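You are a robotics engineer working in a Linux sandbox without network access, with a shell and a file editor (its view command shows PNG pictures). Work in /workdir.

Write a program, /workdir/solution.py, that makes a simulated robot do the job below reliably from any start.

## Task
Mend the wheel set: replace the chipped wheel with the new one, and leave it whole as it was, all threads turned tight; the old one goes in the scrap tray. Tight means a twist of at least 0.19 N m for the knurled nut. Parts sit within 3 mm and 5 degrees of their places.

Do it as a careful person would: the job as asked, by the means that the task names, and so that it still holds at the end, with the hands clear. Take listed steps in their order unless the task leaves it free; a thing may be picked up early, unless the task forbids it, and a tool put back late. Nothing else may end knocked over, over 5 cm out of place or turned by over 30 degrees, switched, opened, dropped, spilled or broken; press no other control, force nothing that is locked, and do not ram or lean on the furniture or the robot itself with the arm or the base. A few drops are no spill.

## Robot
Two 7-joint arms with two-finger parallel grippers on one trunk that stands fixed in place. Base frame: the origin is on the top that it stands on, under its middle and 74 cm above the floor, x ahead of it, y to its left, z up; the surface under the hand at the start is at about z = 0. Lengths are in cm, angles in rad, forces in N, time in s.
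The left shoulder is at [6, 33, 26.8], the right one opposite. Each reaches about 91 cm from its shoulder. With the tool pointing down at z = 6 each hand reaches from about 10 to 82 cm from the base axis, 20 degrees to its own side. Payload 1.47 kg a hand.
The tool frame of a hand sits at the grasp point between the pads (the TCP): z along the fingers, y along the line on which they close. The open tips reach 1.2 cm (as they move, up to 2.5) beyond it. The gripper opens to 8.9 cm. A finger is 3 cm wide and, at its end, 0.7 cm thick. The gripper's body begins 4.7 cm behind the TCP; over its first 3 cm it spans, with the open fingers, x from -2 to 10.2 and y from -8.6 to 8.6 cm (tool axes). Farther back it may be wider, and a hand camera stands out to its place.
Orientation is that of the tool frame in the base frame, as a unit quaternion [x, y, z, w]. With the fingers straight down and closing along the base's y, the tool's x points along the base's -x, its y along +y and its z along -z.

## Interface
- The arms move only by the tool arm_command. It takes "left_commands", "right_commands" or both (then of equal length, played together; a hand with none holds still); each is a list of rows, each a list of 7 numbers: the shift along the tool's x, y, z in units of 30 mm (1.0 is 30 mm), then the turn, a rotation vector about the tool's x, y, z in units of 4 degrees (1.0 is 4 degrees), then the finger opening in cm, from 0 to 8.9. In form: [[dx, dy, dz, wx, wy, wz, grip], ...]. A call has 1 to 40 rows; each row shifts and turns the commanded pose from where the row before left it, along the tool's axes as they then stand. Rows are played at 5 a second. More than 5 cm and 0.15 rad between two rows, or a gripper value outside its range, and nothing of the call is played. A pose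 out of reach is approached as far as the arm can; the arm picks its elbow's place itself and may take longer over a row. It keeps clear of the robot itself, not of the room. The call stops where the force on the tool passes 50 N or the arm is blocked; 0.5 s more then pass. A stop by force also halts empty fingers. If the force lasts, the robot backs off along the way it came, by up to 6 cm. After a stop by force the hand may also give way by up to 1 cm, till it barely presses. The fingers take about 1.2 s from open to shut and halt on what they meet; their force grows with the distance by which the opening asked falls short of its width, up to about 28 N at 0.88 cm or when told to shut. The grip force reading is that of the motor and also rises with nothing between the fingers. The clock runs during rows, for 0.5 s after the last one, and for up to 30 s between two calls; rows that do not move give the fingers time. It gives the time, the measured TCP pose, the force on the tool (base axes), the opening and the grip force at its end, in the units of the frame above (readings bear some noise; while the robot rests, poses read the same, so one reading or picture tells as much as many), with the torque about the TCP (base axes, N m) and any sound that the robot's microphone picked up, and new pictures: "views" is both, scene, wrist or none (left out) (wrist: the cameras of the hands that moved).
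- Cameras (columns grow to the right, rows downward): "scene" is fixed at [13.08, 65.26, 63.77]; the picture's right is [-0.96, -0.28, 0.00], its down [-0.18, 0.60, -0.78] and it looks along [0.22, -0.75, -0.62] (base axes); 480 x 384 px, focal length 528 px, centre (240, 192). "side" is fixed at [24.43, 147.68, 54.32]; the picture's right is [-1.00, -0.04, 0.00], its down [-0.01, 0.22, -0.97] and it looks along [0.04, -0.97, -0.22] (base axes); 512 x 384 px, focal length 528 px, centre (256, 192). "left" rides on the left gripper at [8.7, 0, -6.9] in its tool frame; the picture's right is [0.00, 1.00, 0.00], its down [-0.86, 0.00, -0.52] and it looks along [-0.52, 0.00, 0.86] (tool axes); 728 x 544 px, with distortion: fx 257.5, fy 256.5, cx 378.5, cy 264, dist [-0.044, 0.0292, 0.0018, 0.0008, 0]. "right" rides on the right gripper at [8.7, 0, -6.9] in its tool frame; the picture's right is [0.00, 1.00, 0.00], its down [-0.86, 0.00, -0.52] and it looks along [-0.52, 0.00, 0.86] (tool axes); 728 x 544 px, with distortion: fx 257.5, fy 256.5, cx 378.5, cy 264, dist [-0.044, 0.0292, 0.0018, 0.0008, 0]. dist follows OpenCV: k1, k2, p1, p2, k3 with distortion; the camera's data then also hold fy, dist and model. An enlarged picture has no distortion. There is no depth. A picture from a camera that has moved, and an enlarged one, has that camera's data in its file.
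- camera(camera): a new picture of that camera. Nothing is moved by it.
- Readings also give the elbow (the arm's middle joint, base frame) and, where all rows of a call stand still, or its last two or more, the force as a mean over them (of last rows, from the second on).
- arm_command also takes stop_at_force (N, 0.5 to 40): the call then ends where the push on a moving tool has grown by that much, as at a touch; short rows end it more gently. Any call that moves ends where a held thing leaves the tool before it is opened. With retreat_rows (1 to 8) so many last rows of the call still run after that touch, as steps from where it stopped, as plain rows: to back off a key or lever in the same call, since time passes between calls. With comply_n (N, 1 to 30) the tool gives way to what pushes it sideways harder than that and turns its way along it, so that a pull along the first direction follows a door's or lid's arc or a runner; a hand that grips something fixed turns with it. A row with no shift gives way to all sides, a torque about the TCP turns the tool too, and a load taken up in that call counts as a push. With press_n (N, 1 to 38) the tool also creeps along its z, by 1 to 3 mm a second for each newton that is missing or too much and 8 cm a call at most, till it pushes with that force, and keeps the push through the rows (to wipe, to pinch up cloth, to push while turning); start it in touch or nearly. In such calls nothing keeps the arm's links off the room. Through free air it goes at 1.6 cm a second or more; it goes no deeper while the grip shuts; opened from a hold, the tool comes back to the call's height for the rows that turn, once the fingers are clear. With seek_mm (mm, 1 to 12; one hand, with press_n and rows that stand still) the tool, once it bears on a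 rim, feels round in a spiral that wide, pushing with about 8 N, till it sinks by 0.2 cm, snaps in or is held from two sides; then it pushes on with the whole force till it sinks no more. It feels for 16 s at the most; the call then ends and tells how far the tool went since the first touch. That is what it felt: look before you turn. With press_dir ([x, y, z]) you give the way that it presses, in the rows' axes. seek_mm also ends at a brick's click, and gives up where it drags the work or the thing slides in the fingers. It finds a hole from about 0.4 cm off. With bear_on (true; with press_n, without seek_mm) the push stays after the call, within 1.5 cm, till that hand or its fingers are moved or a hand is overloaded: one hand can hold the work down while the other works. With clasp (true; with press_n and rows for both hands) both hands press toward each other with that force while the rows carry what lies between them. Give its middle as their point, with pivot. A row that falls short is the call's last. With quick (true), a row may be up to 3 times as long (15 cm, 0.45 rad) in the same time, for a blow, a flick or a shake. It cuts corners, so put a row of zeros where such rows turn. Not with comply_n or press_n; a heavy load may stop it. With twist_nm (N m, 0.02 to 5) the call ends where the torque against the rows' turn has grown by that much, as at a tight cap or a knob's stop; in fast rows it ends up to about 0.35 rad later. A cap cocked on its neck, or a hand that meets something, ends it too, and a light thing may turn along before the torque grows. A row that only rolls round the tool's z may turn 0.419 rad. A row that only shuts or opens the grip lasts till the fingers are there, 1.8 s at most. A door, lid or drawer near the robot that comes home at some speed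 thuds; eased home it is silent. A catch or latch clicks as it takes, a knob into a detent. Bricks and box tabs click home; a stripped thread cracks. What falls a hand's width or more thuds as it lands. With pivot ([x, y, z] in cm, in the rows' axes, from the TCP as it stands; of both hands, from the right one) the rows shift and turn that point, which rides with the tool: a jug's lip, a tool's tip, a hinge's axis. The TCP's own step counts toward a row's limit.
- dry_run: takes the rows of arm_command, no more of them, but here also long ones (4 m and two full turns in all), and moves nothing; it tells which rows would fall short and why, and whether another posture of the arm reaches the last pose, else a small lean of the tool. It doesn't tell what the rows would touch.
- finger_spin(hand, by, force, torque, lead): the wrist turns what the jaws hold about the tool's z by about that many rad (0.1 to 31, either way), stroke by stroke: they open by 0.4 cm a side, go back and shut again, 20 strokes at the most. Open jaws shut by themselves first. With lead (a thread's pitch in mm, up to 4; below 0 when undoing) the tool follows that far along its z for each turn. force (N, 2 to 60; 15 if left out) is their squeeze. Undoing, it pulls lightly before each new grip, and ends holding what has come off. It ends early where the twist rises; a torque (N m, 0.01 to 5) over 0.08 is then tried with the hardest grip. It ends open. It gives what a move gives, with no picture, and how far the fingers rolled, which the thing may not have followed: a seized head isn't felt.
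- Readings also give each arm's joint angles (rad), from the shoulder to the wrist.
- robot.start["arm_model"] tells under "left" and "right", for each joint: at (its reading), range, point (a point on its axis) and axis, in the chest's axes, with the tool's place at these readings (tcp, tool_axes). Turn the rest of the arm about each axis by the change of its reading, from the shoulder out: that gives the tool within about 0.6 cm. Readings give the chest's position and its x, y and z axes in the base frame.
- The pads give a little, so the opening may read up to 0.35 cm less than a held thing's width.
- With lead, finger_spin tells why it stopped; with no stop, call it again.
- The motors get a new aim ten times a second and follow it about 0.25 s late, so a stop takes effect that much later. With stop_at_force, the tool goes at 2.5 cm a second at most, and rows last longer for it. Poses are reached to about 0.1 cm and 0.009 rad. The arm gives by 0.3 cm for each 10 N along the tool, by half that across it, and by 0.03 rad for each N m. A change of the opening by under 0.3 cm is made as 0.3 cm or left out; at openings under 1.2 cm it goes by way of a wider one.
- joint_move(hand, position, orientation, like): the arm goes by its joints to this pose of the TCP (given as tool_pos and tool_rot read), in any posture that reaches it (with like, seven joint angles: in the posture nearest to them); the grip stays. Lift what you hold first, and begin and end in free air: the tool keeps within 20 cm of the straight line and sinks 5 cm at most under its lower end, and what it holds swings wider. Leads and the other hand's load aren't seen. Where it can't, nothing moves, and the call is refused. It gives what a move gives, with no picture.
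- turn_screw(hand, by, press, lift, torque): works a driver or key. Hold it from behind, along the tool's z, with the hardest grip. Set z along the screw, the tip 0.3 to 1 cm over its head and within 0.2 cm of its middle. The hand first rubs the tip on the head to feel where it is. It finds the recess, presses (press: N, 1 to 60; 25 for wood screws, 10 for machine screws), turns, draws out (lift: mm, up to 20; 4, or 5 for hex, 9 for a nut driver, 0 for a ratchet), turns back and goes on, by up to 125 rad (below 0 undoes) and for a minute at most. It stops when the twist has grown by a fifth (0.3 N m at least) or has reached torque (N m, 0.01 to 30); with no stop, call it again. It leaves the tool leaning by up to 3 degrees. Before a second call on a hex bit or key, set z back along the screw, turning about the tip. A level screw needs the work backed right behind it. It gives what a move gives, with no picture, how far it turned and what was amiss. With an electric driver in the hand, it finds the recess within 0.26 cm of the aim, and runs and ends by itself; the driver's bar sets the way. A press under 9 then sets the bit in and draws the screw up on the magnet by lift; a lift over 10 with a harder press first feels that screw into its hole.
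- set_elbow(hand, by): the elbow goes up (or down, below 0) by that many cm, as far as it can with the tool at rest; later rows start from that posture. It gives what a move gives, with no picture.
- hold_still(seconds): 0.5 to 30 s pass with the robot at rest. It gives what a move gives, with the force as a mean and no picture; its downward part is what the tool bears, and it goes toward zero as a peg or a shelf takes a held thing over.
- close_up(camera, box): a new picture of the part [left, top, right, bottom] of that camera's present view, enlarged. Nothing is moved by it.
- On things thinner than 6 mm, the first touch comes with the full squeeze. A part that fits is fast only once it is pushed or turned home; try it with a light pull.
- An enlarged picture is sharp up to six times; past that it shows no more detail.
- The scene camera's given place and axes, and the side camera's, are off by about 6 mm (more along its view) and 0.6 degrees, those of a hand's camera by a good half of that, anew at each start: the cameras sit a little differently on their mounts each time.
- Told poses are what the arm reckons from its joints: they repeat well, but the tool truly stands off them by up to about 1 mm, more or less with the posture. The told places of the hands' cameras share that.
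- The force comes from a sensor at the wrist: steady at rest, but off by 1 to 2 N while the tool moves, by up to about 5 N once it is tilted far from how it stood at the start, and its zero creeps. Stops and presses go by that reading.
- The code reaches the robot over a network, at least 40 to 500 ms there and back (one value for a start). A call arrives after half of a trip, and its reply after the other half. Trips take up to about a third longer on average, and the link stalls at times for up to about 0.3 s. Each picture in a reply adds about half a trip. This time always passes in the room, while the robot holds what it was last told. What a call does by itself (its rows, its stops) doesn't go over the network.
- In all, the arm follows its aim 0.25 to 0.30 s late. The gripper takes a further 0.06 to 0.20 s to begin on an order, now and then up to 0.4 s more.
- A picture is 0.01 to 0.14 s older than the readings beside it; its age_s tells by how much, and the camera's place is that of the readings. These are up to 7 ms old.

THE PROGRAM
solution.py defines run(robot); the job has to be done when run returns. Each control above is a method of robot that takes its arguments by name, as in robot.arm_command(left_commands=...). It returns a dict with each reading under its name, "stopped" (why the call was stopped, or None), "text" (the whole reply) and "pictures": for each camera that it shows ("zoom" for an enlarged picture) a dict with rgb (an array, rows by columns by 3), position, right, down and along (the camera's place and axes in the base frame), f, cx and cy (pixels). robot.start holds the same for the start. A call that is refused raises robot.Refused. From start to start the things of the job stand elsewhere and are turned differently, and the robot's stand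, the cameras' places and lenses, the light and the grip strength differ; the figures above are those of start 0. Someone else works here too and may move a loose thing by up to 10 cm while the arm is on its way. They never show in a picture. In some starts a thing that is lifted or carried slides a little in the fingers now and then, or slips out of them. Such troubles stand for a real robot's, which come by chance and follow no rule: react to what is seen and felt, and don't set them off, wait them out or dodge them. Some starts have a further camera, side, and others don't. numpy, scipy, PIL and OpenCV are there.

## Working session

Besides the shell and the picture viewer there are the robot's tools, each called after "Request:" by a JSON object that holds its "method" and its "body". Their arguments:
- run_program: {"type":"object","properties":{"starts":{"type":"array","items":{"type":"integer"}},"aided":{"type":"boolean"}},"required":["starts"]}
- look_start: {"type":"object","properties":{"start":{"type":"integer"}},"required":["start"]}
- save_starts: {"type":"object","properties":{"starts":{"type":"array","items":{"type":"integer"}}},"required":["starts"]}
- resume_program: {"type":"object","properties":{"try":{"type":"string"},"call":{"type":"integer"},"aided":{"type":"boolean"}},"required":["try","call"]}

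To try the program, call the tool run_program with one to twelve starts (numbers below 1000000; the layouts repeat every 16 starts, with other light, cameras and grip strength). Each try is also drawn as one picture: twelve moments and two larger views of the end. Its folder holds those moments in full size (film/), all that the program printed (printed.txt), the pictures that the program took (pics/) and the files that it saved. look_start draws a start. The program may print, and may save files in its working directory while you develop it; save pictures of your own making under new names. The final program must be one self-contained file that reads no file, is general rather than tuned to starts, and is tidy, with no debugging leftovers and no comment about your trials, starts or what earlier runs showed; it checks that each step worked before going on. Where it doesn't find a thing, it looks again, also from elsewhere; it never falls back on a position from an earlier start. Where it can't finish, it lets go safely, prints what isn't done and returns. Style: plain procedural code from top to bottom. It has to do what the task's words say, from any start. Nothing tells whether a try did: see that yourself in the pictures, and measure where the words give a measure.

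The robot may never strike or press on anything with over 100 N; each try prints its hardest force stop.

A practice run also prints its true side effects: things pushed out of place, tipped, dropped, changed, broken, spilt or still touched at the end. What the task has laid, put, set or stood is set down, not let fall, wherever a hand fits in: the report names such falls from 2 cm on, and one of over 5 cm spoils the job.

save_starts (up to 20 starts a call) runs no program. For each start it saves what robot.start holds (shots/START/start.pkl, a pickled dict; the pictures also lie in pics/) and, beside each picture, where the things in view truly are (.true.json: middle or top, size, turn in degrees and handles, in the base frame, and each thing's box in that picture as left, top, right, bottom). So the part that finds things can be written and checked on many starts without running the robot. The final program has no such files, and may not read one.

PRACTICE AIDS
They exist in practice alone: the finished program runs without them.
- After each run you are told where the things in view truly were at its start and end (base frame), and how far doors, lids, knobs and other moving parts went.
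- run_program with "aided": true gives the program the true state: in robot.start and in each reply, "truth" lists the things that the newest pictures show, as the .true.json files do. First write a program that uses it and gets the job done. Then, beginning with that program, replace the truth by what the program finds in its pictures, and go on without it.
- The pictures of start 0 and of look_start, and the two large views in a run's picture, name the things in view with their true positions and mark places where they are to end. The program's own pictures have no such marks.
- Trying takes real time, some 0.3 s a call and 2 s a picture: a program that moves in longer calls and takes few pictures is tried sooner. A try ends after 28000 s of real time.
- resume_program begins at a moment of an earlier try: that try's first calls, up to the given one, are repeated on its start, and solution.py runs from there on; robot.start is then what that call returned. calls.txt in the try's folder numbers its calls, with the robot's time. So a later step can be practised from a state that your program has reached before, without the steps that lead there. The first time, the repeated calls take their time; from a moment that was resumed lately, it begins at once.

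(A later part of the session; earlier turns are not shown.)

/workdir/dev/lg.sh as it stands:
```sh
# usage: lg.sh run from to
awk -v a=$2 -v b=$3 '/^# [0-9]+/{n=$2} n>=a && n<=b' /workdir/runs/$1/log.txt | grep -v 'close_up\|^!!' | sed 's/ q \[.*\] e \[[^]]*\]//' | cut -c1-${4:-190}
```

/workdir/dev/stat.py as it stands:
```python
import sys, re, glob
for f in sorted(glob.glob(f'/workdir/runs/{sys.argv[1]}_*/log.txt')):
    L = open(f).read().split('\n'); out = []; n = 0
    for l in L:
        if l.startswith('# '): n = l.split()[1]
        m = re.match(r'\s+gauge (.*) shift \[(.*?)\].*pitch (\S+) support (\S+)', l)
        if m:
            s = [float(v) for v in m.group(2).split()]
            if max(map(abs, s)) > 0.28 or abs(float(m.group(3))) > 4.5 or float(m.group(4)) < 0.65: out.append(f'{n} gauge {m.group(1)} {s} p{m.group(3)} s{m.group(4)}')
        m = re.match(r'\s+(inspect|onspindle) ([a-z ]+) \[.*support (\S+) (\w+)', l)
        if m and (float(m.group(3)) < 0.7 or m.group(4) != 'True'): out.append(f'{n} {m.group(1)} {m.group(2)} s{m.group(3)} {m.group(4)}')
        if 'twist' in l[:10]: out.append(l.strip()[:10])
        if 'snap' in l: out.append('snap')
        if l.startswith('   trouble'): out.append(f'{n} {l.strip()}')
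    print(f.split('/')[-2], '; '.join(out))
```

Request:
{"method": "run_program", "body": {"starts": [11,7,3,5,0,13,14,9], "aided": true}}

```text
start 11: the program ran to its end; ended at 936 s after 559 calls; force stops 0; side effects: none; picture: runs/022_start11/film.png
truly, at the start (base frame, cm): new wheel middle [22.1, -24.6, 0.8], turned 177.0 degrees; short spacer middle [21.0, -10.0, 5.0], turned -90.0 degrees; white wheel middle [21.0, -10.0, 6.4], turned -90.0 degrees; long spacer middle [21.0, -10.0, 8.2], turned -90.0 degrees; green wheel middle [21.0, -10.0, 10.0], turned -90.0 degrees; clamping flange middle [21.0, -10.0, 11.6], turned -90.0 degrees; knurled nut middle [21.0, -10.0, 13.3], turned -90.0 degrees; thread cap middle [21.0, -10.0, 15.2], turned -90.0 degrees; chipped wheel middle [21.0, -10.0, 3.6], turned -90.0 degrees; scrap tray top [22.0, 10.0, 0.4], turned -90.0 degrees; leaflet middle [44.2, 3.4, 13.3], turned -89.0 degrees; scrap tray middle [22.0, 10.0, 1.4], turned -90.0 degrees
truly, at the end (base frame, cm): new wheel middle [21.0, -10.0, 3.6], turned -99.0 degrees; short spacer middle [21.0, -10.0, 5.0], turned 176.0 degrees; white wheel middle [21.0, -10.0, 6.4], turned -91.0 degrees; long spacer middle [21.0, -10.0, 8.2], turned -90.0 degrees; green wheel middle [21.0, -10.0, 10.0], turned -107.0 degrees; clamping flange middle [21.0, -10.0, 11.6], turned -94.0 degrees; knurled nut middle [21.0, -10.0, 13.3], turned 69.0 degrees; thread cap middle [33.8, -16.4, 1.0], turned -140.0 degrees; chipped wheel middle [22.0, 9.7, 1.2], turned 6.0 degrees; scrap tray top [22.0, 10.0, 0.4], turned -90.0 degrees; leaflet middle [44.2, 3.4, 13.3], turned -89.0 degrees; scrap tray middle [22.0, 10.0, 1.4], turned -90.0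 degrees
!! DROP cap [ 25.68 -14.67  19.   -47.75   0.  ]
!! DROP short spacer [  20.74  -33.74   11.89 -153.18   45.  ]
!! 490 screw_down_nut<put_on nut stopped in row 15 : the torque grew by the amount asked; the commanded pose is now the measured one
Stopped: the hand cannot get at the cap.

start 7: the program ran to its end; ended at 556 s after 252 calls; force stops 0; side effects: none; picture: runs/022_start7/film.png
truly, at the start (base frame, cm): new wheel middle [8.9, -14.0, 0.8], turned 57.0 degrees; short spacer middle [21.0, -10.0, 5.0], turned -90.0 degrees; white wheel middle [21.0, -10.0, 6.4], turned -90.0 degrees; long spacer middle [21.0, -10.0, 8.2], turned -90.0 degrees; green wheel middle [21.0, -10.0, 10.0], turned -90.0 degrees; clamping flange middle [21.0, -10.0, 11.6], turned -90.0 degrees; knurled nut middle [21.0, -10.0, 13.3], turned -90.0 degrees; thread cap middle [21.0, -10.0, 15.2], turned -90.0 degrees; chipped wheel middle [21.0, -10.0, 3.6], turned -90.0 degrees; scrap tray top [22.0, 10.0, 0.4], turned -90.0 degrees; leaflet middle [45.2, 1.5, 13.3], turned -90.0 degrees; dressing stick carton middle [53.0, -57.0, 3.0], turned -83.0 degrees; scrap tray middle [22.0, 10.0, 1.4], turned -90.0 degrees
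truly, at the end (base frame, cm): new wheel middle [8.9, -14.0, 0.8], turned 57.0 degrees; short spacer middle [21.0, -10.0, 5.0], turned -90.0 degrees; white wheel middle [21.0, -10.0, 6.4], turned -90.0 degrees; long spacer middle [21.0, -10.0, 8.2], turned -90.0 degrees; green wheel middle [21.0, -10.0, 10.0], turned -90.0 degrees; clamping flange middle [21.0, -10.0, 11.6], turned -90.0 degrees; knurled nut middle [20.8, -41.6, 1.8], turned 78.0 degrees; thread cap middle [33.8, -4.7, 0.9], turned -47.0 degrees; chipped wheel middle [21.0, -10.0, 3.6], turned -90.0 degrees; scrap tray top [22.0, 10.0, 0.4], turned -90.0 degrees; leaflet middle [45.2, 1.5, 13.3], turned -89.0 degrees; scrap tray middle [22.0, 10.0, 1.4], turned -90.0 degrees
!! DROP nut [ 22.17 -12.45  19.02  53.27   0.  ]
Stopped: the nut was not found.

start 3: the program ran to its end; ended at 633 s after 354 calls; force stops 0; side effects: none; picture: runs/022_start3/film.png
truly, at the start (base frame, cm): new wheel middle [12.9, -23.2, 0.8], turned -68.0 degrees; short spacer middle [21.0, -10.0, 5.0], turned -90.0 degrees; white wheel middle [21.0, -10.0, 6.4], turned -90.0 degrees; long spacer middle [21.0, -10.0, 8.2], turned -90.0 degrees; green wheel middle [21.0, -10.0, 10.0], turned -90.0 degrees; clamping flange middle [21.0, -10.0, 11.6], turned -90.0 degrees; knurled nut middle [21.0, -10.0, 13.3], turned -90.0 degrees; thread cap middle [21.0, -10.0, 15.2], turned -90.0 degrees; chipped wheel middle [21.0, -10.0, 3.6], turned -90.0 degrees; scrap tray top [22.0, 10.0, 0.4], turned -90.0 degrees; leaflet middle [48.2, -7.5, 13.3], turned -79.0 degrees; dressing stick carton middle [53.0, -57.0, 3.0], turned -83.0 degrees; scrap tray middle [22.0, 10.0, 1.4], turned -90.0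 degrees
truly, at the end (base frame, cm): 
!! DROP cap [ 28.04 -16.95   5.85 -36.25   0.  ]
!! DROP nut [ 31.01  -9.92  18.63 -29.82   0.  ]
!! DROP long spacer [  23.55  -27.36   15.95 -129.43   45.  ]
Stopped: the long spacer was not found.

start 5: the program ran to its end; ended at 2506 s after 1218 calls; force stops 0; side effects: none; picture: runs/022_start5/film.png
truly, at the start (base frame, cm): new wheel middle [25.7, -13.1, 0.8], turned -143.0 degrees; white wheel middle [16.0, -15.0, 6.4], turned -90.0 degrees; long spacer middle [16.0, -15.0, 8.2], turned -90.0 degrees; green wheel middle [16.0, -15.0, 10.0], turned -90.0 degrees; clamping flange middle [16.0, -15.0, 11.6], turned -90.0 degrees; knurled nut middle [16.0, -15.0, 13.3], turned -90.0 degrees; thread cap middle [16.0, -15.0, 15.2], turned -90.0 degrees; chipped wheel middle [16.0, -15.0, 3.6], turned -90.0 degrees; scrap tray top [17.0, 5.0, 0.4], turned -90.0 degrees; dressing stick carton middle [48.0, -62.0, 3.0], turned -83.0 degrees; leaflet middle [46.5, -13.9, 13.3], turned -82.0 degrees
truly, at the end (base frame, cm): new wheel middle [16.0, -15.0, 3.6], turned -155.0 degrees; white wheel middle [16.0, -15.0, 6.4], turned 3.0 degrees; long spacer middle [16.0, -15.0, 8.2], turned 165.0 degrees; green wheel middle [16.0, -15.0, 10.0], turned -88.0 degrees; clamping flange middle [29.3, 8.8, 0.8], turned 72.0 degrees; knurled nut middle [28.0, -4.0, 0.8], turned 145.0 degrees; thread cap middle [26.6, -23.4, 0.9], turned -88.0 degrees; chipped wheel middle [17.3, 5.2, 1.2], turned -120.0 degrees; scrap tray top [17.0, 5.0, 0.4], turned -90.0 degrees; scrap tray middle [17.0, 5.0, 1.4], turned -90.0 degrees; blotter carton middle [48.0, 32.0, 3.5], turned -95.0 degrees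; leaflet middle [46.6, -13.8, 13.3], turned -82.0 degrees
!! DROP white wheel [  18.04  -17.25   19.22 -112.2    45.  ]
!! DROP long spacer [ 30.69   4.72  18.64 -70.92  45.  ]
!! DROP flange [  22.78  -20.75   19.61 -108.73   45.  ]
!! 820 follow<travel<set_down flange stopped in row 19 : the held thing left the tool; the commanded pose is now the measured one
!! DROP flange [  29.73    8.13    6.37 -162.48  -15.  ]
Stopped: the flange could not be taken the right way up.

start 0: the program ran to its end; ended at 826 s after 506 calls; force stops 0; side effects: gw green was dropped, not set down; gw short was dropped, not set down; gw long was dropped, not set down; gw white was dropped, not set down; picture: runs/022_start0/film.png
truly, at the start (base frame, cm): new wheel middle [11.8, -22.5, 0.8], turned 158.0 degrees; white wheel middle [21.0, -10.0, 6.4], turned -90.0 degrees; long spacer middle [21.0, -10.0, 8.2], turned -90.0 degrees; green wheel middle [21.0, -10.0, 10.0], turned -90.0 degrees; clamping flange middle [21.0, -10.0, 11.6], turned -90.0 degrees; knurled nut middle [21.0, -10.0, 13.3], turned -90.0 degrees; thread cap middle [21.0, -10.0, 15.2], turned -90.0 degrees; chipped wheel middle [21.0, -10.0, 3.6], turned -90.0 degrees; scrap tray top [22.0, 10.0, 0.4], turned -90.0 degrees; leaflet middle [55.9, -8.0, 13.3], turned -106.0 degrees; scrap tray middle [22.0, 10.0, 1.4], turned -90.0 degrees; dressing stick carton middle [53.0, -57.0, 3.0], turned -83.0 degrees
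truly, at the end (base frame, cm): new wheel middle [21.0, -10.0, 3.6], turned -149.0 degrees; short spacer middle [21.0, -10.0, 5.0], turned 163.0 degrees; white wheel middle [21.0, -10.0, 6.4], turned -77.0 degrees; long spacer middle [21.0, -10.0, 8.2], turned 156.0 degrees; green wheel middle [21.0, -10.0, 10.0], turned -67.0 degrees; clamping flange middle [21.0, -10.0, 11.6], turned -91.0 degrees; knurled nut middle [21.0, -10.0, 13.3], turned 100.0 degrees; thread cap middle [21.0, -10.0, 15.2], turned -90.0 degrees; chipped wheel middle [22.2, 10.3, 1.2], turned -132.0 degrees; scrap tray top [22.0, 10.0, 0.4], turned -90.0 degrees; scrap tray middle [22.0, 10.0, 1.4], turned -90.0 degrees; leaflet middle [56.1, -8.0, 13.3], turned -106.0 degrees
!! DROP green wheel [  26.8   -6.3   19.1 -113.6   45. ]
!! DROP long spacer [  35.45  -11.46   15.95 -132.2    45.  ]
!! DROP short spacer [  21.19   -9.24   19.53 -105.77   45.  ]
!! DROP white wheel [  22.36  -12.17   19.26 -108.89   45.  ]
!! DROP white wheel [ 27.97 -25.84   6.25 -69.55 -11.73]
!! 467 screw_down_nut<put_on nut stopped in row 15 : the torque grew by the amount asked; the commanded pose is now the measured one

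start 13: the program ran to its end; ended at 758 s after 432 calls; force stops 0; side effects: none; picture: runs/022_start13/film.png
truly, at the start (base frame, cm): new wheel middle [32.2, -24.3, 0.8], turned 104.0 degrees; short spacer middle [21.0, -15.0, 5.0], turned -90.0 degrees; white wheel middle [21.0, -15.0, 6.4], turned -90.0 degrees; long spacer middle [21.0, -15.0, 8.2], turned -90.0 degrees; green wheel middle [21.0, -15.0, 10.0], turned -90.0 degrees; clamping flange middle [21.0, -15.0, 11.6], turned -90.0 degrees; knurled nut middle [21.0, -15.0, 13.3], turned -90.0 degrees; thread cap middle [21.0, -15.0, 15.2], turned -90.0 degrees; chipped wheel middle [21.0, -15.0, 3.6], turned -90.0 degrees; scrap tray top [22.0, 5.0, 0.4], turned -90.0 degrees; leaflet middle [59.0, -9.4, 13.3], turned -100.0 degrees; scrap tray middle [22.0, 5.0, 1.4], turned -90.0 degrees; dressing stick carton middle [53.0, -62.0, 3.0], turned -83.0 degrees
truly, at the end (base frame, cm): new wheel middle [21.0, -15.0, 3.6], turned 99.0 degrees; short spacer middle [21.0, -15.0, 5.0], turned -90.0 degrees; white wheel middle [21.0, -15.0, 6.4], turned 148.0 degrees; long spacer middle [21.0, -15.0, 8.2], turned -92.0 degrees; green wheel middle [21.0, -15.0, 10.0], turned -83.0 degrees; clamping flange middle [21.0, -15.0, 11.6], turned -91.0 degrees; knurled nut middle [21.0, -15.0, 13.3], turned 116.0 degrees; thread cap middle [21.0, -15.0, 15.2], turned -91.0 degrees; chipped wheel middle [22.2, 5.1, 1.2], turned -138.0 degrees; scrap tray top [22.0, 5.0, 0.4], turned -90.0 degrees; scrap tray middle [22.0, 5.0, 1.4], turned -90.0 degrees; leaflet middle [59.0, -9.4, 13.3], turned -100.0 degrees
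!! 110 lift_off<take_off green wheel stopped in row 11 : the held thing left the tool; the commanded pose is now the measured one
!! DROP white wheel [  23.6   -28.88   18.6  -169.65   45.  ]
!! DROP white wheel [  23.22  -26.29   19.23 -122.41   45.  ]
!! 379 screw_down_nut<put_on nut stopped in row 15 : the torque grew by the amount asked; the commanded pose is now the measured one

start 14: the program ran to its end; ended at 1085 s after 600 calls; force stops 0; side effects: none; picture: runs/022_start14/film.png
truly, at the start (base frame, cm): new wheel middle [26.9, -35.3, 0.8], turned 84.0 degrees; white wheel middle [21.0, -15.0, 6.4], turned -90.0 degrees; long spacer middle [21.0, -15.0, 8.2], turned -90.0 degrees; green wheel middle [21.0, -15.0, 10.0], turned -90.0 degrees; clamping flange middle [21.0, -15.0, 11.6], turned -90.0 degrees; knurled nut middle [21.0, -15.0, 13.3], turned -90.0 degrees; thread cap middle [21.0, -15.0, 15.2], turned -90.0 degrees; chipped wheel middle [21.0, -15.0, 3.6], turned -90.0 degrees; scrap tray top [22.0, 5.0, 0.4], turned -90.0 degrees; leaflet middle [53.9, -19.1, 13.3], turned -107.0 degrees; scrap tray middle [22.0, 5.0, 1.4], turned -90.0 degrees; dressing stick carton middle [53.0, -62.0, 3.0], turned -83.0 degrees
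truly, at the end (base frame, cm): new wheel middle [21.0, -15.0, 3.6], turned -145.0 degrees; white wheel middle [21.0, -15.0, 6.4], turned -94.0 degrees; long spacer middle [21.0, -15.0, 8.2], turned -91.0 degrees; green wheel middle [21.0, -15.0, 10.0], turned -90.0 degrees; clamping flange middle [21.0, -15.0, 11.6], turned -105.0 degrees; knurled nut middle [31.1, -14.0, 0.8], turned 100.0 degrees; thread cap middle [29.0, -21.0, 0.9], turned -25.0 degrees; chipped wheel middle [22.0, 5.3, 1.2], turned -138.0 degrees; scrap tray top [22.0, 5.0, 0.4], turned -90.0 degrees; leaflet middle [53.9, -19.1, 13.3], turned -107.0 degrees; scrap tray middle [22.0, 5.0, 1.4], turned -90.0 degrees
!! 156 lift_off<take_off short spacer stopped in row 6 : the held thing left the tool; the commanded pose is now the measured one
!! DROP short spacer [  31.18  -26.19    9.37 -102.37   45.  ]
!! DROP new wheel [  21.21  -14.44   19.35 -107.64   45.  ]
!! 239 follow<travel<spindle_heading new wheel stopped in row 7 : the held thing left the tool; the commanded pose is now the measured one
!! DROP short spacer [ 29.13 -27.8    5.93 -64.21  10.  ]
!! 393 rise<pick_up<fetch flange stopped in row 2 : the held thing left the tool; the commanded pose is now the measured one
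Stopped: the hand cannot reach the nut's place on the spindle.

start 9: the program ran to its end; ended at 997 s after 561 calls; force stops 0; side effects: gw pink was dropped, not set down; gw long was dropped, not set down; gw nut was dropped, not set down; picture: runs/022_start9/film.png
truly, at the start (base frame, cm): new wheel middle [30.2, -20.4, 0.8], turned 67.0 degrees; short spacer middle [16.0, -15.0, 5.0], turned -90.0 degrees; white wheel middle [16.0, -15.0, 6.4], turned -90.0 degrees; long spacer middle [16.0, -15.0, 8.2], turned -90.0 degrees; green wheel middle [16.0, -15.0, 10.0], turned -90.0 degrees; clamping flange middle [16.0, -15.0, 11.6], turned -90.0 degrees; knurled nut middle [16.0, -15.0, 13.3], turned -90.0 degrees; thread cap middle [16.0, -15.0, 15.2], turned -90.0 degrees; chipped wheel middle [16.0, -15.0, 3.6], turned -90.0 degrees; scrap tray top [17.0, 5.0, 0.4], turned -90.0 degrees; leaflet middle [51.5, -15.9, 13.3], turned -100.0 degrees; dressing stick carton middle [48.0, -62.0, 3.0], turned -83.0 degrees; scrap tray middle [17.0, 5.0, 1.4], turned -90.0 degrees
truly, at the end (base frame, cm): new wheel middle [16.0, -15.0, 3.6], turned 138.0 degrees; short spacer middle [16.0, -15.0, 5.0], turned -91.0 degrees; white wheel middle [16.0, -15.0, 6.4], turned -92.0 degrees; long spacer middle [16.0, -15.0, 8.2], turned 143.0 degrees; green wheel middle [16.0, -15.0, 10.0], turned -103.0 degrees; clamping flange middle [16.0, -15.0, 11.6], turned -102.0 degrees; knurled nut middle [16.0, -15.0, 13.3], turned -55.0 degrees; thread cap middle [16.0, -15.0, 15.2], turned 31.0 degrees; chipped wheel middle [17.1, 5.7, 1.2], turned -121.0 degrees; scrap tray top [17.1, 5.7, 0.4], turned -91.0 degrees; scrap tray middle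 [17.1, 5.7, 1.4], turned -91.0 degrees; leaflet middle [51.9, -15.9, 13.3], turned -100.0 degrees
!! DROP long spacer [ 32.71  -9.3   19.25 -93.44  45.  ]
!! DROP new wheel [  24.71  -17.78   19.23 -105.74   45.  ]
!! DROP long spacer [ 35.92  -8.36  15.14 -89.61  45.  ]
!! DROP nut [ 22.33 -13.09  19.05 -55.36   0.  ]
!! DROP nut [  21.15  -12.74   18.88 -103.23    0.  ]
!! 410 screw_down_nut<put_on nut stopped in row 15 : the torque grew by the amount asked; the commanded pose is now the measured one
!! DROP cap [ 19.61 -12.36  19.18 -45.79   0.  ]
!! DROP cap [ 23.94 -10.11  12.12  -7.29   0.  ]
```

```bash
cd /workdir; python3 dev/stat.py 022 | cut -c1-1500; grep -n '^==\|trouble\|DROP\|Stopped' runs/022_start11/log.txt | tail -22; sh dev/lg.sh 022_start11 495 525
```

```text
022_start0 117 trouble the green wheel slipped out of the hand; 133 trouble the long spacer slipped out of the hand; 140 inspect long spacer s0.08 True; 235 trouble the short spacer slipped out of the hand; 240 onspindle short spacer s0.28 False; 241 onspindle short spacer s0.75 False; 243 onspindle short spacer s0.29 False; 244 onspindle short spacer s0.77 False; 295 trouble the white wheel slipped out of the hand; 300 onspindle white wheel s0.30 False; 301 onspindle white wheel s0.24 False; 303 onspindle white wheel s0.33 False; 304 onspindle white wheel s0.22 False; 319 trouble the white wheel slipped out of the hand; twist 0.32; snap
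022_start11 41 trouble the cap slipped out of the hand; 218 trouble the short spacer slipped out of the hand; 299 inspect green wheel s0.08 True; 348 gauge flange [0.0, -0.0, -0.01] p4.9 s0.99; 351 gauge flange [0.0, -0.0, -0.01] p5.0 s0.98; 354 gauge flange [-0.0, 0.0, 0.01] p4.6 s0.97; 357 gauge flange [0.0, 0.0, -0.01] p4.9 s0.99; 369 gauge flange [0.03, 0.0, -0.03] p4.7 s0.94; 372 gauge flange [0.0, 0.0, -0.01] p5.1 s0.99; 375 gauge flange [0.01, 0.0, -0.01] p5.0 s0.99; 378 gauge flange [0.0, -0.0, 0.01] p4.6 s0.99; 384 gauge flange [-0.06, -0.0, 0.02] p5.6 s0.96; 387 gauge flange [-0.0, 0.0, 0.01] p5.2 s0.97; 390 gauge flange [0.01, 0.0, -0.01] p5.1 s0.96; 393 gauge flange [-0.0, 0.0, -0.01] p5.9 s0.99; 396 gauge flange [-0.0, -0.01, 0.02] p4.9 s0.88; 405 gauge flange [0.04, 0.0, -0.05] p5.1 s0.90; 408 gauge flange [-0.0, -0.0, 0.0] p5.0 s0.89; 411 gauge flange [0.02, 0.0, -0.03] p5.0 s0.98; 414 gauge flange [0.01, 0.0, -0.01] p4.7 s1.00; 420 gauge flange [0.05, 0.0, -0.05] p4.9 s0.91; 423 gauge flange [-0.04, -0.01, 0.0] p6.4 s0.98; 426 gauge flange [0.03, 0.0, 0.01] p4.6 s0.89; 429 gauge flange [-0.02, -0.01, -0.01] p5.9 s0.97; 432 gauge flange [-0.0, 0.0, 0.01] p5.2 s0.94; 435 gauge flange [0.01, 0.0, -0.01] p5.2 s0.98; 438 gauge flange [0.0, -0.0, 0.0] p4.8 s0.98; twist 0.32; 501 trouble the hand cannot get at the cap; 508 trouble the hand cannot get at the cap; 514 trouble the hand cannot get at the cap; 520 trouble the hand cannot get at the cap; 539 trouble the ha
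022_start13 110 trouble the green wheel slipped out of the hand; 151 trouble the white wheel slipped out of the hand; 230 gauge short spacer [0.24, -0.01, -0.31] p0.1 s0.96; 233 gauge short spacer [-0.43, 0.01, 0.42] p0.1 s0.90; 246 trouble the white wheel slipped out of the hand; twist 0.34; snap
022_start14 156 trouble the short spacer slipped out of the hand; 169 trouble the short spacer slipped out of the hand; 188 inspect short spacer s0.65 True; 191 onspindle chipped wheel s0.62 True; 215 trouble the new wheel slipped out of the hand; 220 onspindle new wheel s0.19 False; 221 onspindle new wheel s0.22 False; 223 onspindle new wheel s0.20 False; 224 onspindle new wheel s0.44 False; 239 trouble the new wheel slipped out of the hand; 269 inspect short spacer s0.04 True; 286 inspect short spacer s0.61 True; 298 inspect short spacer s0.69 True; 305 trouble the short spacer slipped out of the hand; 312 inspect short spacer s0.63 True; 393 trouble the flange slipped out of the hand; 451 trouble the hand cannot reach the nut's place on the spindle; 479 trouble the hand cannot reach the nut's place on the spindle; 507 trouble the hand cannot reach the nut's place on the spindle; 535 trouble the hand cannot reach the nut's place on the spindle; 563 trouble the hand cannot reach the nut's place on the spindle; 591 trouble the hand cannot reach the nut's place on the spindle
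022_start3 42 trouble the cap slipped out of the hand; 91 trouble the nut slipped out of the hand; 114 inspect nut s0.40 True; 162 onspindle green wheel s0.69 True; 182 trouble the long spacer slipped out of the hand; 202 inspect long spacer s0.33 True; 205 inspect long spacer s0.44 True; 208 inspect long spacer s0.29 True; 211 inspect long spacer s0.23 True; 211 trouble the long spacer was not found; 215 onspindle long spacer s0.52 False; 216 onspindle long spacer s0.60 False; 218 onspindle long spacer s0.52 False; 219 onspindle long spacer s0.66 False; 236 inspect long spacer s0.34 True; 239 inspect long spacer s0.43 True; 242 inspect long spacer s0.26 True; 245 inspect long spacer s0.26 True; 245 trouble the long spacer was not found; 249 onspindle long spacer s0.54 False; 250 onspindle long spacer s0.68 False; 252 onspindle long spacer s0.52 False; 253 onspindle long spacer s0.69 False; 270 inspect long spacer s0.31 True; 273 inspect long spacer s0.34 True; 276 inspect long spacer s0.34 True; 279 inspect long spacer s0.23 True; 282 inspect long spacer s0.17 True; 282 trouble the long spacer was not found; 287 onspindle long spacer s0.52 False; 288 onspindle long spacer s0.68 False; 290 onspindle long spacer s0.55 False; 291 onspindle long spacer s0.67 False; 310 inspect long spacer s0.30 True; 313 inspect long spacer s0.38 True; 316 inspect long spacer s0.28 True; 319 inspect long spacer s0.29 True; 319 trouble the long spacer was not found; 323 onspindle long spacer s0.5
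022_start5 224 trouble the white wheel slipped out of the hand; 229 onspindle white wheel s0.34 False; 230 onspindle white wheel s0.24 False; 232 onspindle white wheel s0.29 False; 233 onspindle white wheel s0.26 False; 286 inspect long spacer s0.34 True; 312 trouble the long spacer slipped out of the hand; 402 trouble the flange slipped out of the hand; 429 inspect flange s0.38 True; 453 inspect flange s0.40 True; 477 inspect flange s0.50 True; 501 inspect flange s0.44 True; 525 inspect flange s0.40 True; 549 inspect flange s0.53 True; 573 inspect flange s0.38 True; 597 inspect flange s0.49 True; 617 trouble the flange could not be picked up; 639 inspect flange s0.65 True; 646 inspect flange s0.49 True; 670 inspect flange s0.37 True; 694 inspect flange s0.45 True; 718 inspect flange s0.43 True; 742 inspect flange s0.66 True; 754 inspect flange s0.21 True; 757 inspect flange s0.11 True; 790 inspect flange s0.42 True; 793 inspect flange s0.32 True; 820 trouble the flange slipped out of the hand; 850 trouble the flange slipped out of the hand; 883 inspect flange s0.28 True; 886 inspect flange s0.23 True; 917 inspect flange s0.25 True; 920 inspect flange s0.19 True; 944 trouble the flange slipped out of the hand; 978 inspect flange s0.34 True; 981 inspect flange s0.27 True; 1012 inspect flange s0.44 True; 1015 inspect flange s0.30 True; 1046 inspect flange s0.41 True; 1049 inspect flange s0.35 True; 1080 inspect flange s0.32 True; 1083 inspect flange s0.21 True; 1114 inspect fla
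022_start7 89 trouble the nut slipped out of the hand; 94 onspindle nut s0.21 True; 95 onspindle nut s0.16 True; 97 onspindle nut s0.16 True; 98 onspindle nut s0.17 True; 116 inspect nut s0.63 True; 119 inspect nut s0.38 True; 122 inspect nut s0.67 True; 122 trouble the nut was not found; 126 onspindle nut s0.16 True; 127 onspindle nut s0.17 True; 129 onspindle nut s0.20 True; 130 onspindle nut s0.16 True; 149 inspect nut s0.66 True; 152 inspect nut s0.34 True; 155 inspect nut s0.48 True; 155 trouble the nut was not found; 159 onspindle nut s0.13 True; 160 onspindle nut s0.19 True; 162 onspindle nut s0.14 True; 163 onspindle nut s0.12 True; 181 inspect nut s0.26 True; 184 inspect nut s0.65 True; 187 inspect nut s0.62 True; 187 trouble the nut was not found; 191 onspindle nut s0.21 True; 192 onspindle nut s0.20 True; 194 onspindle nut s0.17 True; 195 onspindle nut s0.13 True; 213 inspect nut s0.64 True; 216 inspect nut s0.33 True; 219 inspect nut s0.65 True; 219 trouble the nut was not found; 223 onspindle nut s0.20 True; 224 onspindle nut s0.19 True; 226 onspindle nut s0.14 True; 227 onspindle nut s0.13 True; 245 inspect nut s0.65 True; 248 inspect nut s0.30 True; 251 inspect nut s0.40 True; 251 trouble the nut was not found
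022_start9 127 trouble the long spacer slipped out of the hand; 148 inspect long spacer s0.68 True; 203 trouble the new wheel slipped out of the hand; 267 trouble the long spacer slipped out of the hand; 277 inspect long spacer s0.68 True; 332 trouble the nut slipped out of the hand; 360 trouble the nut slipped out of the hand; twist 0.32; 422 inspect cap s0.14 False; 471 trouble the cap slipped out of the hand; 476 onspindle cap s0.13 False; 477 onspindle cap s0.11 False; 479 onspindle cap s0.17 False; 480 onspindle cap s0.06 False; 499 trouble the hand cannot get at the cap; 529 trouble the cap slipped out of the hand; snap
147:== take_off long spacer
171:== take_off white wheel
194:== take_off short spacer
218:== take_off chipped wheel
244:== scrap chipped wheel
247:== put_on new wheel
275:== put_on short spacer
284:!! DROP short spacer [  20.74  -33.74   11.89 -153.18   45.  ]
286:   trouble the short spacer slipped out of the hand
347:== put_on white wheel
374:== put_on long spacer
402:== put_on green wheel
449:== put_on flange
664:== put_on nut
726:== put_on cap
727:   trouble the hand cannot get at the cap
737:   trouble the hand cannot get at the cap
746:   trouble the hand cannot get at the cap
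755:   trouble the hand cannot get at the cap
775:   trouble the hand cannot get at the cap
795:   trouble the hand cannot get at the cap
796:Stopped: the hand cannot get at the cap.
# 495 tighten<screw_down_nut<put_on t826 [20.95, -9.98, 14.96] az-50/0 F [-0.5, 0.1, 0.2] Tz 0.2 o 3.56 27.4  
# 496 tighten<screw_down_nut<put_on t827 [20.95, -9.98, 14.96] az-52/0 F [-0.5, 0.2, 0.2] Tz 0.23 o 3.56 27.4  
# 497 tighten<screw_down_nut<put_on t828 [20.95, -9.98, 14.96] az-54/0 F [-0.2, 0.3, 0.5] Tz 0.25 o 3.56 27.8  
# 498 tighten<screw_down_nut<put_on t829 [20.95, -9.98, 14.96] az-56/0 F [-0.3, 0.2, 0.1] Tz 0.28 o 3.56 27.7  
# 499 tighten<screw_down_nut<put_on t830 [20.95, -9.98, 14.96] az-58/0 F [-0.5, 0.2, 0.4] Tz 0.31 o 3.56 27.6  
# 500 tighten<screw_down_nut<put_on t830 [20.95, -9.98, 14.96] az-60/0 F [-0.5, 0.2, 0.4] Tz 0.33 o 3.56 27.6  
   twist 0.32
# 501 set_fingers<let_go<screw_down_nut t832 [20.95, -9.98, 14.95] az-61/0 F [-0.3, 0.3, 0.3] Tz 0.01 o 5.28 0.0  
== put_on cap
   trouble the hand cannot get at the cap
# 502 hold_still t834 [20.95, -9.98, 14.95] az-61/0 F [-0.4, 0.5, 0.3] Tz 0.01 o 5.28 0.0  
# 503 recover t836 [20.95, -9.98, 14.95] az-61/0 F [-0.3, 0.3, 0.3] Tz 0.01 o 3.56 0.0  
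# 504 camera full_view<likely_places<search
   ranked [(0.59, [33.7, -16.4, 0.0])]
# 506 follow<travel<look_closer t841 [33.75, -16.39, 7.48] az-150/0 F [-0.4, 0.2, 0.4] Tz 0.01 o 8.88 0.0  
# 507 set_elbow t842 [33.72, -16.38, 7.48] az-150/0 F [-0.3, 0.7, 0.4] Tz 0.0 o 8.88 0.1  ['left hand out of reach, approached as far as the arm can: row 1']
   TRUE knurled nut [21.0, -10.0, 13.3] tilt 0 yaw 69.0 [12.5, 14.1]
   inspect cap [ 33.7  -16.42   0.46] axis [ 0.36 -0.03 -0.93] ev 9.0 support 0.84 True
   trouble the hand cannot get at the cap
# 509 hold_still t848 [33.73, -16.37, 7.48] az-150/0 F [-0.4, 0.7, 0.5] Tz 0.0 o 8.88 0.1  
# 510 recover t849 [33.76, -16.39, 12.0] az-150/0 F [-0.3, 0.3, 0.3] Tz 0.0 o 3.6 0.1  
# 511 camera full_view<likely_places<search
   ranked [(0.58, [33.8, -16.4, 0.0])]
# 513 follow<travel<look_closer t852 [33.81, -16.29, 7.51] az-150/0 F [-0.2, 0.5, 0.4] Tz 0.0 o 8.4 0.1  
   TRUE knurled nut [21.0, -10.0, 13.3] tilt 0 yaw 69.0 [12.5, 14.1]
   inspect cap [ 33.7  -16.41   0.48] axis [ 0.37 -0.03 -0.93] ev 8.8 support 0.82 True
   trouble the hand cannot get at the cap
# 515 hold_still t857 [33.78, -16.28, 7.51] az-150/0 F [-0.3, 0.4, 0.1] Tz 0.0 o 8.84 0.0  
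# 516 recover t858 [33.74, -16.32, 11.99] az-150/0 F [-0.1, 0.7, 0.1] Tz 0.01 o 3.6 0.0  
# 517 camera full_view<likely_places<search
   ranked [(0.56, [33.6, -16.4, 0.0])]
# 519 follow<travel<look_closer t860 [33.64, -16.3, 7.51] az-151/0 F [-0.6, 0.4, 0.0] Tz 0.0 o 8.88 0.1  
   TRUE knurled nut [21.0, -10.0, 13.3] tilt 0 yaw 69.0 [12.5, 14.1]
   inspect cap [ 33.71 -16.4    0.41] axis [-0.37  0.03  0.93] ev 7.2 support 0.97 True
   trouble the hand cannot get at the cap
# 521 hold_still t866 [33.64, -16.31, 7.51] az-151/0 F [-0.8, 0.5, 0.0] Tz 0.0 o 8.88 0.1  
# 522 recover t868 [33.7, -16.33, 12.02] az-151/0 F [-0.5, 0.4, 0.5] Tz 0.0 o 3.6 0.1  
# 523 camera full_view<likely_places<search
   ranked []
# 525 follow<travel<overview t871 [28.05, 7.91, 33.05] az-160/30 F [-0.2, 0.8, 0.2] Tz 0.06 o 8.88 0.1  
```

```bash
cd /workdir; grep -n '^==\|trouble\|DROP\|Stopped' runs/022_start14/log.txt | tail -12; sh dev/lg.sh 022_start14 425 475
```

```text
442:== put_on long spacer
475:== put_on green wheel
496:== put_on flange
506:   trouble the flange slipped out of the hand
549:== put_on nut
571:   trouble the hand cannot reach the nut's place on the spindle
605:   trouble the hand cannot reach the nut's place on the spindle
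639:   trouble the hand cannot reach the nut's place on the spindle
673:   trouble the hand cannot reach the nut's place on the spindle
707:   trouble the hand cannot reach the nut's place on the spindle
741:   trouble the hand cannot reach the nut's place on the spindle
742:Stopped: the hand cannot reach the nut's place on the spindle.
   TRUE clamping flange [20.9, -15.0, 17.4] tilt 0 yaw -105.0 [16.5, 18.2]
   gauge flange shift [ 0.12  0.08 -0.04] world [-0.09 -0.03  0.11] pitch 1.2 support 1.00
# 426 slide_on<put_on t883 [21.23, -14.17, 19.69] az-108/45 F [0.0, 0.5, 0.2] Tz 0.01 o 2.8 28.2  
# 427 feel_down<work_down<slide_on t888 [21.24, -14.18, 14.28] az-108/45 F [0.3, 0.6, 1.3] Tz 0.0 o 2.8 28.2 TOUCH 19  
   work_down flange over rest 0.08 [0.3 0.1 1.1]
# 428 set_fingers<let_go<put_on t890 [21.24, -14.18, 14.28] az-108/45 F [0.4, 0.5, 1.0] Tz -0.01 o 5.72 0.0  
# 430 follow<travel<spindle_heading t892 [21.2, -14.24, 20.96] az-108/45 F [0.4, 0.4, 1.0] Tz -0.02 o 5.72 0.0  
   TRUE clamping flange [21.0, -15.0, 11.6] tilt 0 yaw -105.0 [10.8, 12.4]
   onspindle flange [ 20.96 -14.96  11.06] off [-0.03  0.01  0.26] support 0.98 True
== put_on nut
# 433 follow<travel<pick_up t898 [30.91, -13.87, 6.52] az-32/0 F [0.0, 0.6, 0.5] Tz -0.02 o 5.32 0.0  
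# 434 set_elbow t900 [30.9, -13.86, 6.54] az-32/0 F [0.1, 0.5, 0.3] Tz -0.01 o 5.32 0.0  ['left hand out of reach, approached as far as the arm can: row 1']
   TRUE clamping flange [21.0, -15.0, 11.6] tilt 0 yaw -105.0 [10.8, 12.4]
   inspect nut [ 30.9  -13.89   0.  ] axis [-0. -0.  1.] ev 9.5 support 0.80 True
# 436 pick_up<fetch<put_on t904 [30.93, -13.89, 4.98] az-32/0 F [-0.1, 0.3, 0.7] Tz -0.01 o 5.32 0.2  
# 437 pick_up<fetch<put_on t907 [30.85, -13.88, 2.44] az-32/0 F [0.1, 0.5, 0.5] Tz -0.01 o 5.32 0.0  
# 438 set_fingers<take_hold<pick_up t909 [30.88, -13.93, 2.53] az-32/0 F [-0.1, 0.8, 3.3] Tz -0.01 o 3.6 28.2  
# 439 rise<pick_up<fetch t910 [30.89, -13.87, 4.92] az-32/0 F [0.1, 0.3, -0.6] Tz -0.02 o 3.6 28.4  
# 440 dry NO in_reach<travel<spindle_heading left hand would fall short: row 4 (row 4: joint 6, 7 at its end (1 is at the shoulder); short by 2.4 cm and 0.0 rad; another postu
# 441 dry NO in_reach<travel<spindle_heading left hand would fall short: row 4 (row 4: joint 6, 7 at its end (1 is at the shoulder); short by 2.4 cm and 0.0 rad; another postu
# 442 dry NO in_reach<travel<spindle_heading left hand would fall short: row 4 (row 4: joint 6, 7 at its end (1 is at the shoulder); short by 2.4 cm and 0.0 rad; another postu
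# 443 dry NO in_reach<travel<spindle_heading left hand would fall short: row 4, 5, 6, 7 (row 4: joint 6, 7 at its end (1 is at the shoulder); short by 2.4 cm and 0.0 rad; anot
# 444 dry NO in_reach<travel<spindle_heading left hand would fall short: row 4 (row 4: joint 6, 7 at its end (1 is at the shoulder); short by 2.4 cm and 0.0 rad; another postu
# 445 dry NO in_reach<travel<spindle_heading left hand would fall short: row 4, 5, 6, 7, 8, 9, 10, 11, 12 (row 4: joint 6, 7 at its end (1 is at the shoulder); short by 2.4 cm
# 446 dry NO in_reach<travel<spindle_heading left hand would fall short: row 4 (row 4: joint 6, 7 at its end (1 is at the shoulder); short by 2.4 cm and 0.0 rad; another postu
# 447 dry NO in_reach<travel<spindle_heading left hand would fall short: row 4, 5, 6, 7, 8, 9, 10, 11, 12, 13, 14, 15, 16, 17 (row 4: joint 6, 7 at its end (1 is at the should
# 448 dry NO in_reach<travel<spindle_heading left hand would fall short: row 4 (row 4: joint 6, 7 at its end (1 is at the shoulder); short by 2.4 cm and 0.0 rad; another postu
# 449 dry NO in_reach<travel<spindle_heading left hand would fall short: row 4, 5, 6, 7, 8, 9, 10, 11, 12, 13, 14, 15, 16, 17, 18, 19, 20, 21 (row 4: joint 6, 7 at its end (1 
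# 450 dry NO in_reach<travel<spindle_heading left hand would fall short: row 4 (row 4: joint 6, 7 at its end (1 is at the shoulder); short by 2.4 cm and 0.0 rad; another postu
# 451 dry NO in_reach<travel<spindle_heading left hand would fall short: row 4, 5, 6, 7, 8, 9, 10, 11, 12, 13, 14, 15, 16, 17, 18, 19, 20, 21, 22, 23, 24 (row 4: joint 6, 7 at
   trouble the hand cannot reach the nut's place on the spindle
# 453 follow<travel<set_down t919 [30.96, -13.99, 5.68] az-32/0 F [0.6, 0.5, -0.4] Tz -0.01 o 3.6 28.3  
# 454 set_elbow t920 [30.95, -14.0, 5.7] az-32/0 F [0.0, 0.4, -0.4] Tz -0.01 o 3.6 28.2  ['left hand out of reach, approached as far as the arm can: row 1']
   TRUE knurled nut [31.0, -14.0, 4.0] tilt 0 yaw 101.0 [3.2, 4.8]
   gauge nut shift [ 0.15  0.07 -0.09] world [ 0.09 -0.13  0.09] pitch 0.3 support 0.92
# 456 feel_down<set_down<put_aside t924 [30.96, -14.03, 2.53] az-32/0 F [0.4, 0.5, 0.7] Tz 0.01 o 3.6 27.7 TOUCH 14  
   set_down nut [ 31.07 -14.12   0.09]
# 457 set_fingers<let_go<set_down t926 [30.96, -14.03, 2.52] az-32/0 F [0.3, 0.1, 0.3] Tz -0.01 o 5.28 0.0  
# 458 rise<set_down<put_aside t928 [30.92, -14.03, 6.51] az-32/0 F [0.0, 0.4, 0.4] Tz -0.01 o 5.28 0.1  
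   TRUE knurled nut [31.1, -14.1, 0.8] tilt 0 yaw 101.0 [0.0, 1.6]
   inspect nut [ 31.02 -14.06   0.  ] axis [-0.  0.  1.] ev 10.8 support 0.80 True
# 461 follow<travel<pick_up t934 [30.94, -14.02, 6.51] az-32/0 F [0.1, 0.4, 0.2] Tz -0.01 o 5.28 0.1  
# 462 set_elbow t935 [30.94, -14.02, 6.51] az-32/0 F [0.2, 0.4, 0.4] Tz -0.01 o 5.28 0.0  ['left hand out of reach, approached as far as the arm can: row 1']
   TRUE knurled nut [31.1, -14.1, 0.8] tilt 0 yaw 101.0 [0.0, 1.6]
   inspect nut [ 31.02 -14.06   0.  ] axis [-0.  0.  1.] ev 13.0 support 0.83 True
# 464 pick_up<fetch<put_on t937 [31.06, -14.05, 4.97] az-32/0 F [0.4, 0.6, 0.5] Tz -0.01 o 5.28 0.0  
# 465 pick_up<fetch<put_on t939 [31.05, -14.04, 2.4] az-32/0 F [0.2, 0.3, 0.4] Tz -0.01 o 5.28 0.0  
# 466 set_fingers<take_hold<pick_up t941 [31.06, -14.07, 2.56] az-32/0 F [0.2, -0.1, 1.9] Tz -0.03 o 3.56 28.0  
# 467 rise<pick_up<fetch t942 [31.06, -14.05, 4.98] az-32/0 F [0.2, 0.4, -0.3] Tz -0.01 o 3.56 27.7  
# 468 dry NO in_reach<travel<spindle_heading left hand would fall short: row 4 (row 4: joint 6, 7 at its end (1 is at the shoulder); short by 3.5 cm and 0.0 rad; another postu
# 469 dry NO in_reach<travel<spindle_heading left hand would fall short: row 4 (row 4: joint 6, 7 at its end (1 is at the shoulder); short by 3.5 cm and 0.0 rad; another postu
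# 470 dry NO in_reach<travel<spindle_heading left hand would fall short: row 4 (row 4: joint 6, 7 at its end (1 is at the shoulder); short by 3.5 cm and 0.0 rad; another postu
# 471 dry NO in_reach<travel<spindle_heading left hand would fall short: row 4, 5, 6, 7 (row 4: joint 6, 7 at its end (1 is at the shoulder); short by 3.5 cm and 0.0 rad; anot
# 472 dry NO in_reach<travel<spindle_heading left hand would fall short: row 4 (row 4: joint 6, 7 at its end (1 is at the shoulder); short by 3.5 cm and 0.0 rad; another postu
# 473 dry NO in_reach<travel<spindle_heading left hand would fall short: row 4, 5, 6, 7, 8, 9, 10, 11, 12 (row 4: joint 6, 7 at its end (1 is at the shoulder); short by 3.5 cm
# 474 dry NO in_reach<travel<spindle_heading left hand would fall short: row 4 (row 4: joint 6, 7 at its end (1 is at the shoulder); short by 3.5 cm and 0.0 rad; another postu
# 475 dry NO in_reach<travel<spindle_heading left hand would fall short: row 4, 5, 6, 7, 8, 9, 10, 11, 12, 13, 14, 15, 16, 17 (row 4: joint 6, 7 at its end (1 is at the should
```

```bash
cd /workdir; awk '/^# [0-9]+/{n=$2} n>=385 && n<=440' runs/022_start14/log.txt | grep '^#' | grep -v close_up | sed 's/F \[.*\] Tz.* q / q /' | cut -c1-170; grep -n 'dry_run\|^44[01]' runs/022_start14/calls.txt | sed -n 1,3p | cut -c1-300
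```

```text
# 385 follow<travel<spindle_heading t801 [21.11, -14.43, 20.02] az-107/45  q [ 0.8 -0.1  0.3  2.4  1.3  0.5 -1.8] e [ 6 31 57]  
# 388 follow<travel<pick_up t805 [30.79, -7.3, 7.46] az-79/45  q [ 0.7  0.2  0.3  2.4  2.3  0.3 -2.6] e [12 26 55]  
# 390 pick_up<fetch<put_on t807 [30.76, -7.29, 6.01] az-79/45  q [ 0.8  0.2  0.2  2.4  2.3  0.3 -2.7] e [13 25 54]  
# 391 pick_up<fetch<put_on t810 [30.78, -7.27, 3.56] az-79/45  q [ 0.8  0.3  0.2  2.4  2.4  0.4 -2.8] e [15 23 54]  
# 392 set_fingers<take_hold<pick_up t812 [30.78, -7.27, 3.54] az-79/45  q [ 0.8  0.3  0.2  2.4  2.4  0.4 -2.8] e [15 23 54]  
# 393 rise<pick_up<fetch t813 [30.82, -7.21, 5.99] az-79/45  q [ 0.8  0.2  0.2  2.4  2.3  0.3 -2.7] e [13 25 54] stopped in row 2 : the held thing left the tool; the comm
# 394 set_fingers<let_go<release t816 [30.82, -7.22, 5.97] az-79/45  q [ 0.8  0.2  0.2  2.4  2.3  0.3 -2.7] e [13 25 54]  
# 395 hold_still t818 [30.82, -7.22, 5.97] az-79/45  q [ 0.8  0.2  0.2  2.4  2.3  0.3 -2.7] e [13 25 54]  
# 396 recover t819 [30.77, -7.1, 11.99] az-79/45  q [ 0.7  0.   0.3  2.5  2.   0.3 -2.3] e [ 9 28 56]  
# 397 camera full_view<likely_places<search
# 399 follow<travel<overview t826 [28.01, 8.1, 32.97] az-160/30  q [ 0.6 -0.3 -0.   2.1  0.4  1.7 -2.3] e [ 4 35 56]  
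# 400 camera overview<likely_places<search
# 402 follow<travel<overview t833 [25.96, -3.97, 33.04] az-20/15  q [ 0.1 -0.6  0.9  2.2  0.3  1.2  0.4] e [-8 30 53]  
# 403 set_elbow t835 [26.01, -4.06, 32.96] az-20/15  q [ 0.4 -0.4  0.6  2.2  0.1  1.1  0.6] e [-3 34 55]  ['left hand out of reach, approached as far as the arm can: row 
# 404 camera overview<likely_places<search
# 406 follow<travel<overview t840 [20.93, -11.92, 32.99] az-90/30  q [ 0.7 -0.4  0.4  2.3  0.5  0.8 -0.7] e [-1 36 56]  
# 407 camera overview<likely_places<search
# 409 follow<travel<overview t844 [29.99, -22.03, 32.98] az-130/30  q [ 0.7  0.3  0.3  1.5  0.4  1.2 -1.4] e [15 23 54]  
# 410 camera overview<likely_places<search
# 412 follow<travel<look_closer t859 [31.68, -8.18, 7.49] az-58/0  q [ 0.9  0.3  0.1  2.2 -0.   0.7  0. ] e [14 22 53]  
# 415 follow<travel<pick_up t866 [31.18, -7.17, 7.51] az-78/45  q [-0.3  0.7  1.2  2.7  0.3 -0.5 -1. ] e [26 34 49]  
# 416 set_elbow t868 [31.15, -7.18, 7.53] az-78/45  q [ 0.1  0.4  0.6  2.7 -0.5 -0.6 -0.2] e [21 28 52]  ['left hand out of reach, approached as far as the arm can: row 1
# 418 pick_up<fetch<put_on t870 [31.25, -7.12, 5.94] az-78/45  q [ 0.2  0.5  0.6  2.7 -0.5 -0.6 -0.3] e [22 27 51]  
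# 419 pick_up<fetch<put_on t872 [31.2, -7.18, 3.52] az-78/45  q [ 0.2  0.6  0.5  2.7 -0.4 -0.7 -0.4] e [24 26 49]  
# 420 set_fingers<take_hold<pick_up t874 [31.2, -7.17, 3.51] az-78/45  q [ 0.2  0.6  0.5  2.7 -0.4 -0.7 -0.4] e [24 26 49]  
# 421 rise<pick_up<fetch t876 [31.22, -7.11, 5.98] az-78/45  q [ 0.2  0.5  0.6  2.7 -0.5 -0.6 -0.3] e [22 27 51]  
# 423 follow<travel<spindle_heading t879 [21.15, -14.17, 20.02] az-108/45  q [ 0.1  0.4  0.9  2.1 -2.4 -0.5  1.5] e [19 28 53]  
# 424 set_elbow t881 [21.12, -14.19, 20.06] az-108/45  q [ 0.2  0.3  0.7  2.1 -2.2 -0.6  1.4] e [17 27 54]  ['left hand out of reach, approached as far as the arm can: ro
# 426 slide_on<put_on t883 [21.23, -14.17, 19.69] az-108/45  q [ 0.2  0.3  0.7  2.1 -2.2 -0.6  1.4] e [18 27 54]  
# 427 feel_down<work_down<slide_on t888 [21.24, -14.18, 14.28] az-108/45  q [ 0.1  0.5  0.8  2.2 -2.1 -0.4  1.1] e [22 27 51] TOUCH 19  
# 428 set_fingers<let_go<put_on t890 [21.24, -14.18, 14.28] az-108/45  q [ 0.1  0.5  0.8  2.2 -2.1 -0.4  1.1] e [22 27 51]  
# 430 follow<travel<spindle_heading t892 [21.2, -14.24, 20.96] az-108/45  q [ 0.3  0.3  0.7  2.1 -2.2 -0.6  1.4] e [17 27 54]  
# 433 follow<travel<pick_up t898 [30.91, -13.87, 6.52] az-32/0  q [ 1.6  1.3 -1.4  1.2 -1.9 -1.5  3. ] e [10  4 33]  
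# 434 set_elbow t900 [30.9, -13.86, 6.54] az-32/0  q [ 1.6  1.2 -1.2  1.2 -2.  -1.4  3.1] e [10  4 34]  ['left hand out of reach, approached as far as the arm can: row 1'
# 436 pick_up<fetch<put_on t904 [30.93, -13.89, 4.98] az-32/0  q [ 1.6  1.3 -1.2  1.2 -2.  -1.4  3.1] e [10  4 34]  
# 437 pick_up<fetch<put_on t907 [30.85, -13.88, 2.44] az-32/0  q [ 1.6  1.3 -1.2  1.2 -2.  -1.3  3. ] e [10  4 33]  
# 438 set_fingers<take_hold<pick_up t909 [30.88, -13.93, 2.53] az-32/0  q [ 1.6  1.3 -1.2  1.2 -2.  -1.3  3. ] e [10  4 33]  
# 439 rise<pick_up<fetch t910 [30.89, -13.87, 4.92] az-32/0  q [ 1.6  1.3 -1.2  1.2 -2.  -1.4  3. ] e [10  4 34]  
# 440 dry NO in_reach<travel<spindle_heading left hand would fall short: row 4 (row 4: joint 6, 7 at its end (1 is at the shoulder); short by 2.4 cm and 0.0 rad; another 
3:3 6.6 s dry_run
6:6 10.2 s dry_run
10:10 18.5 s dry_run
```

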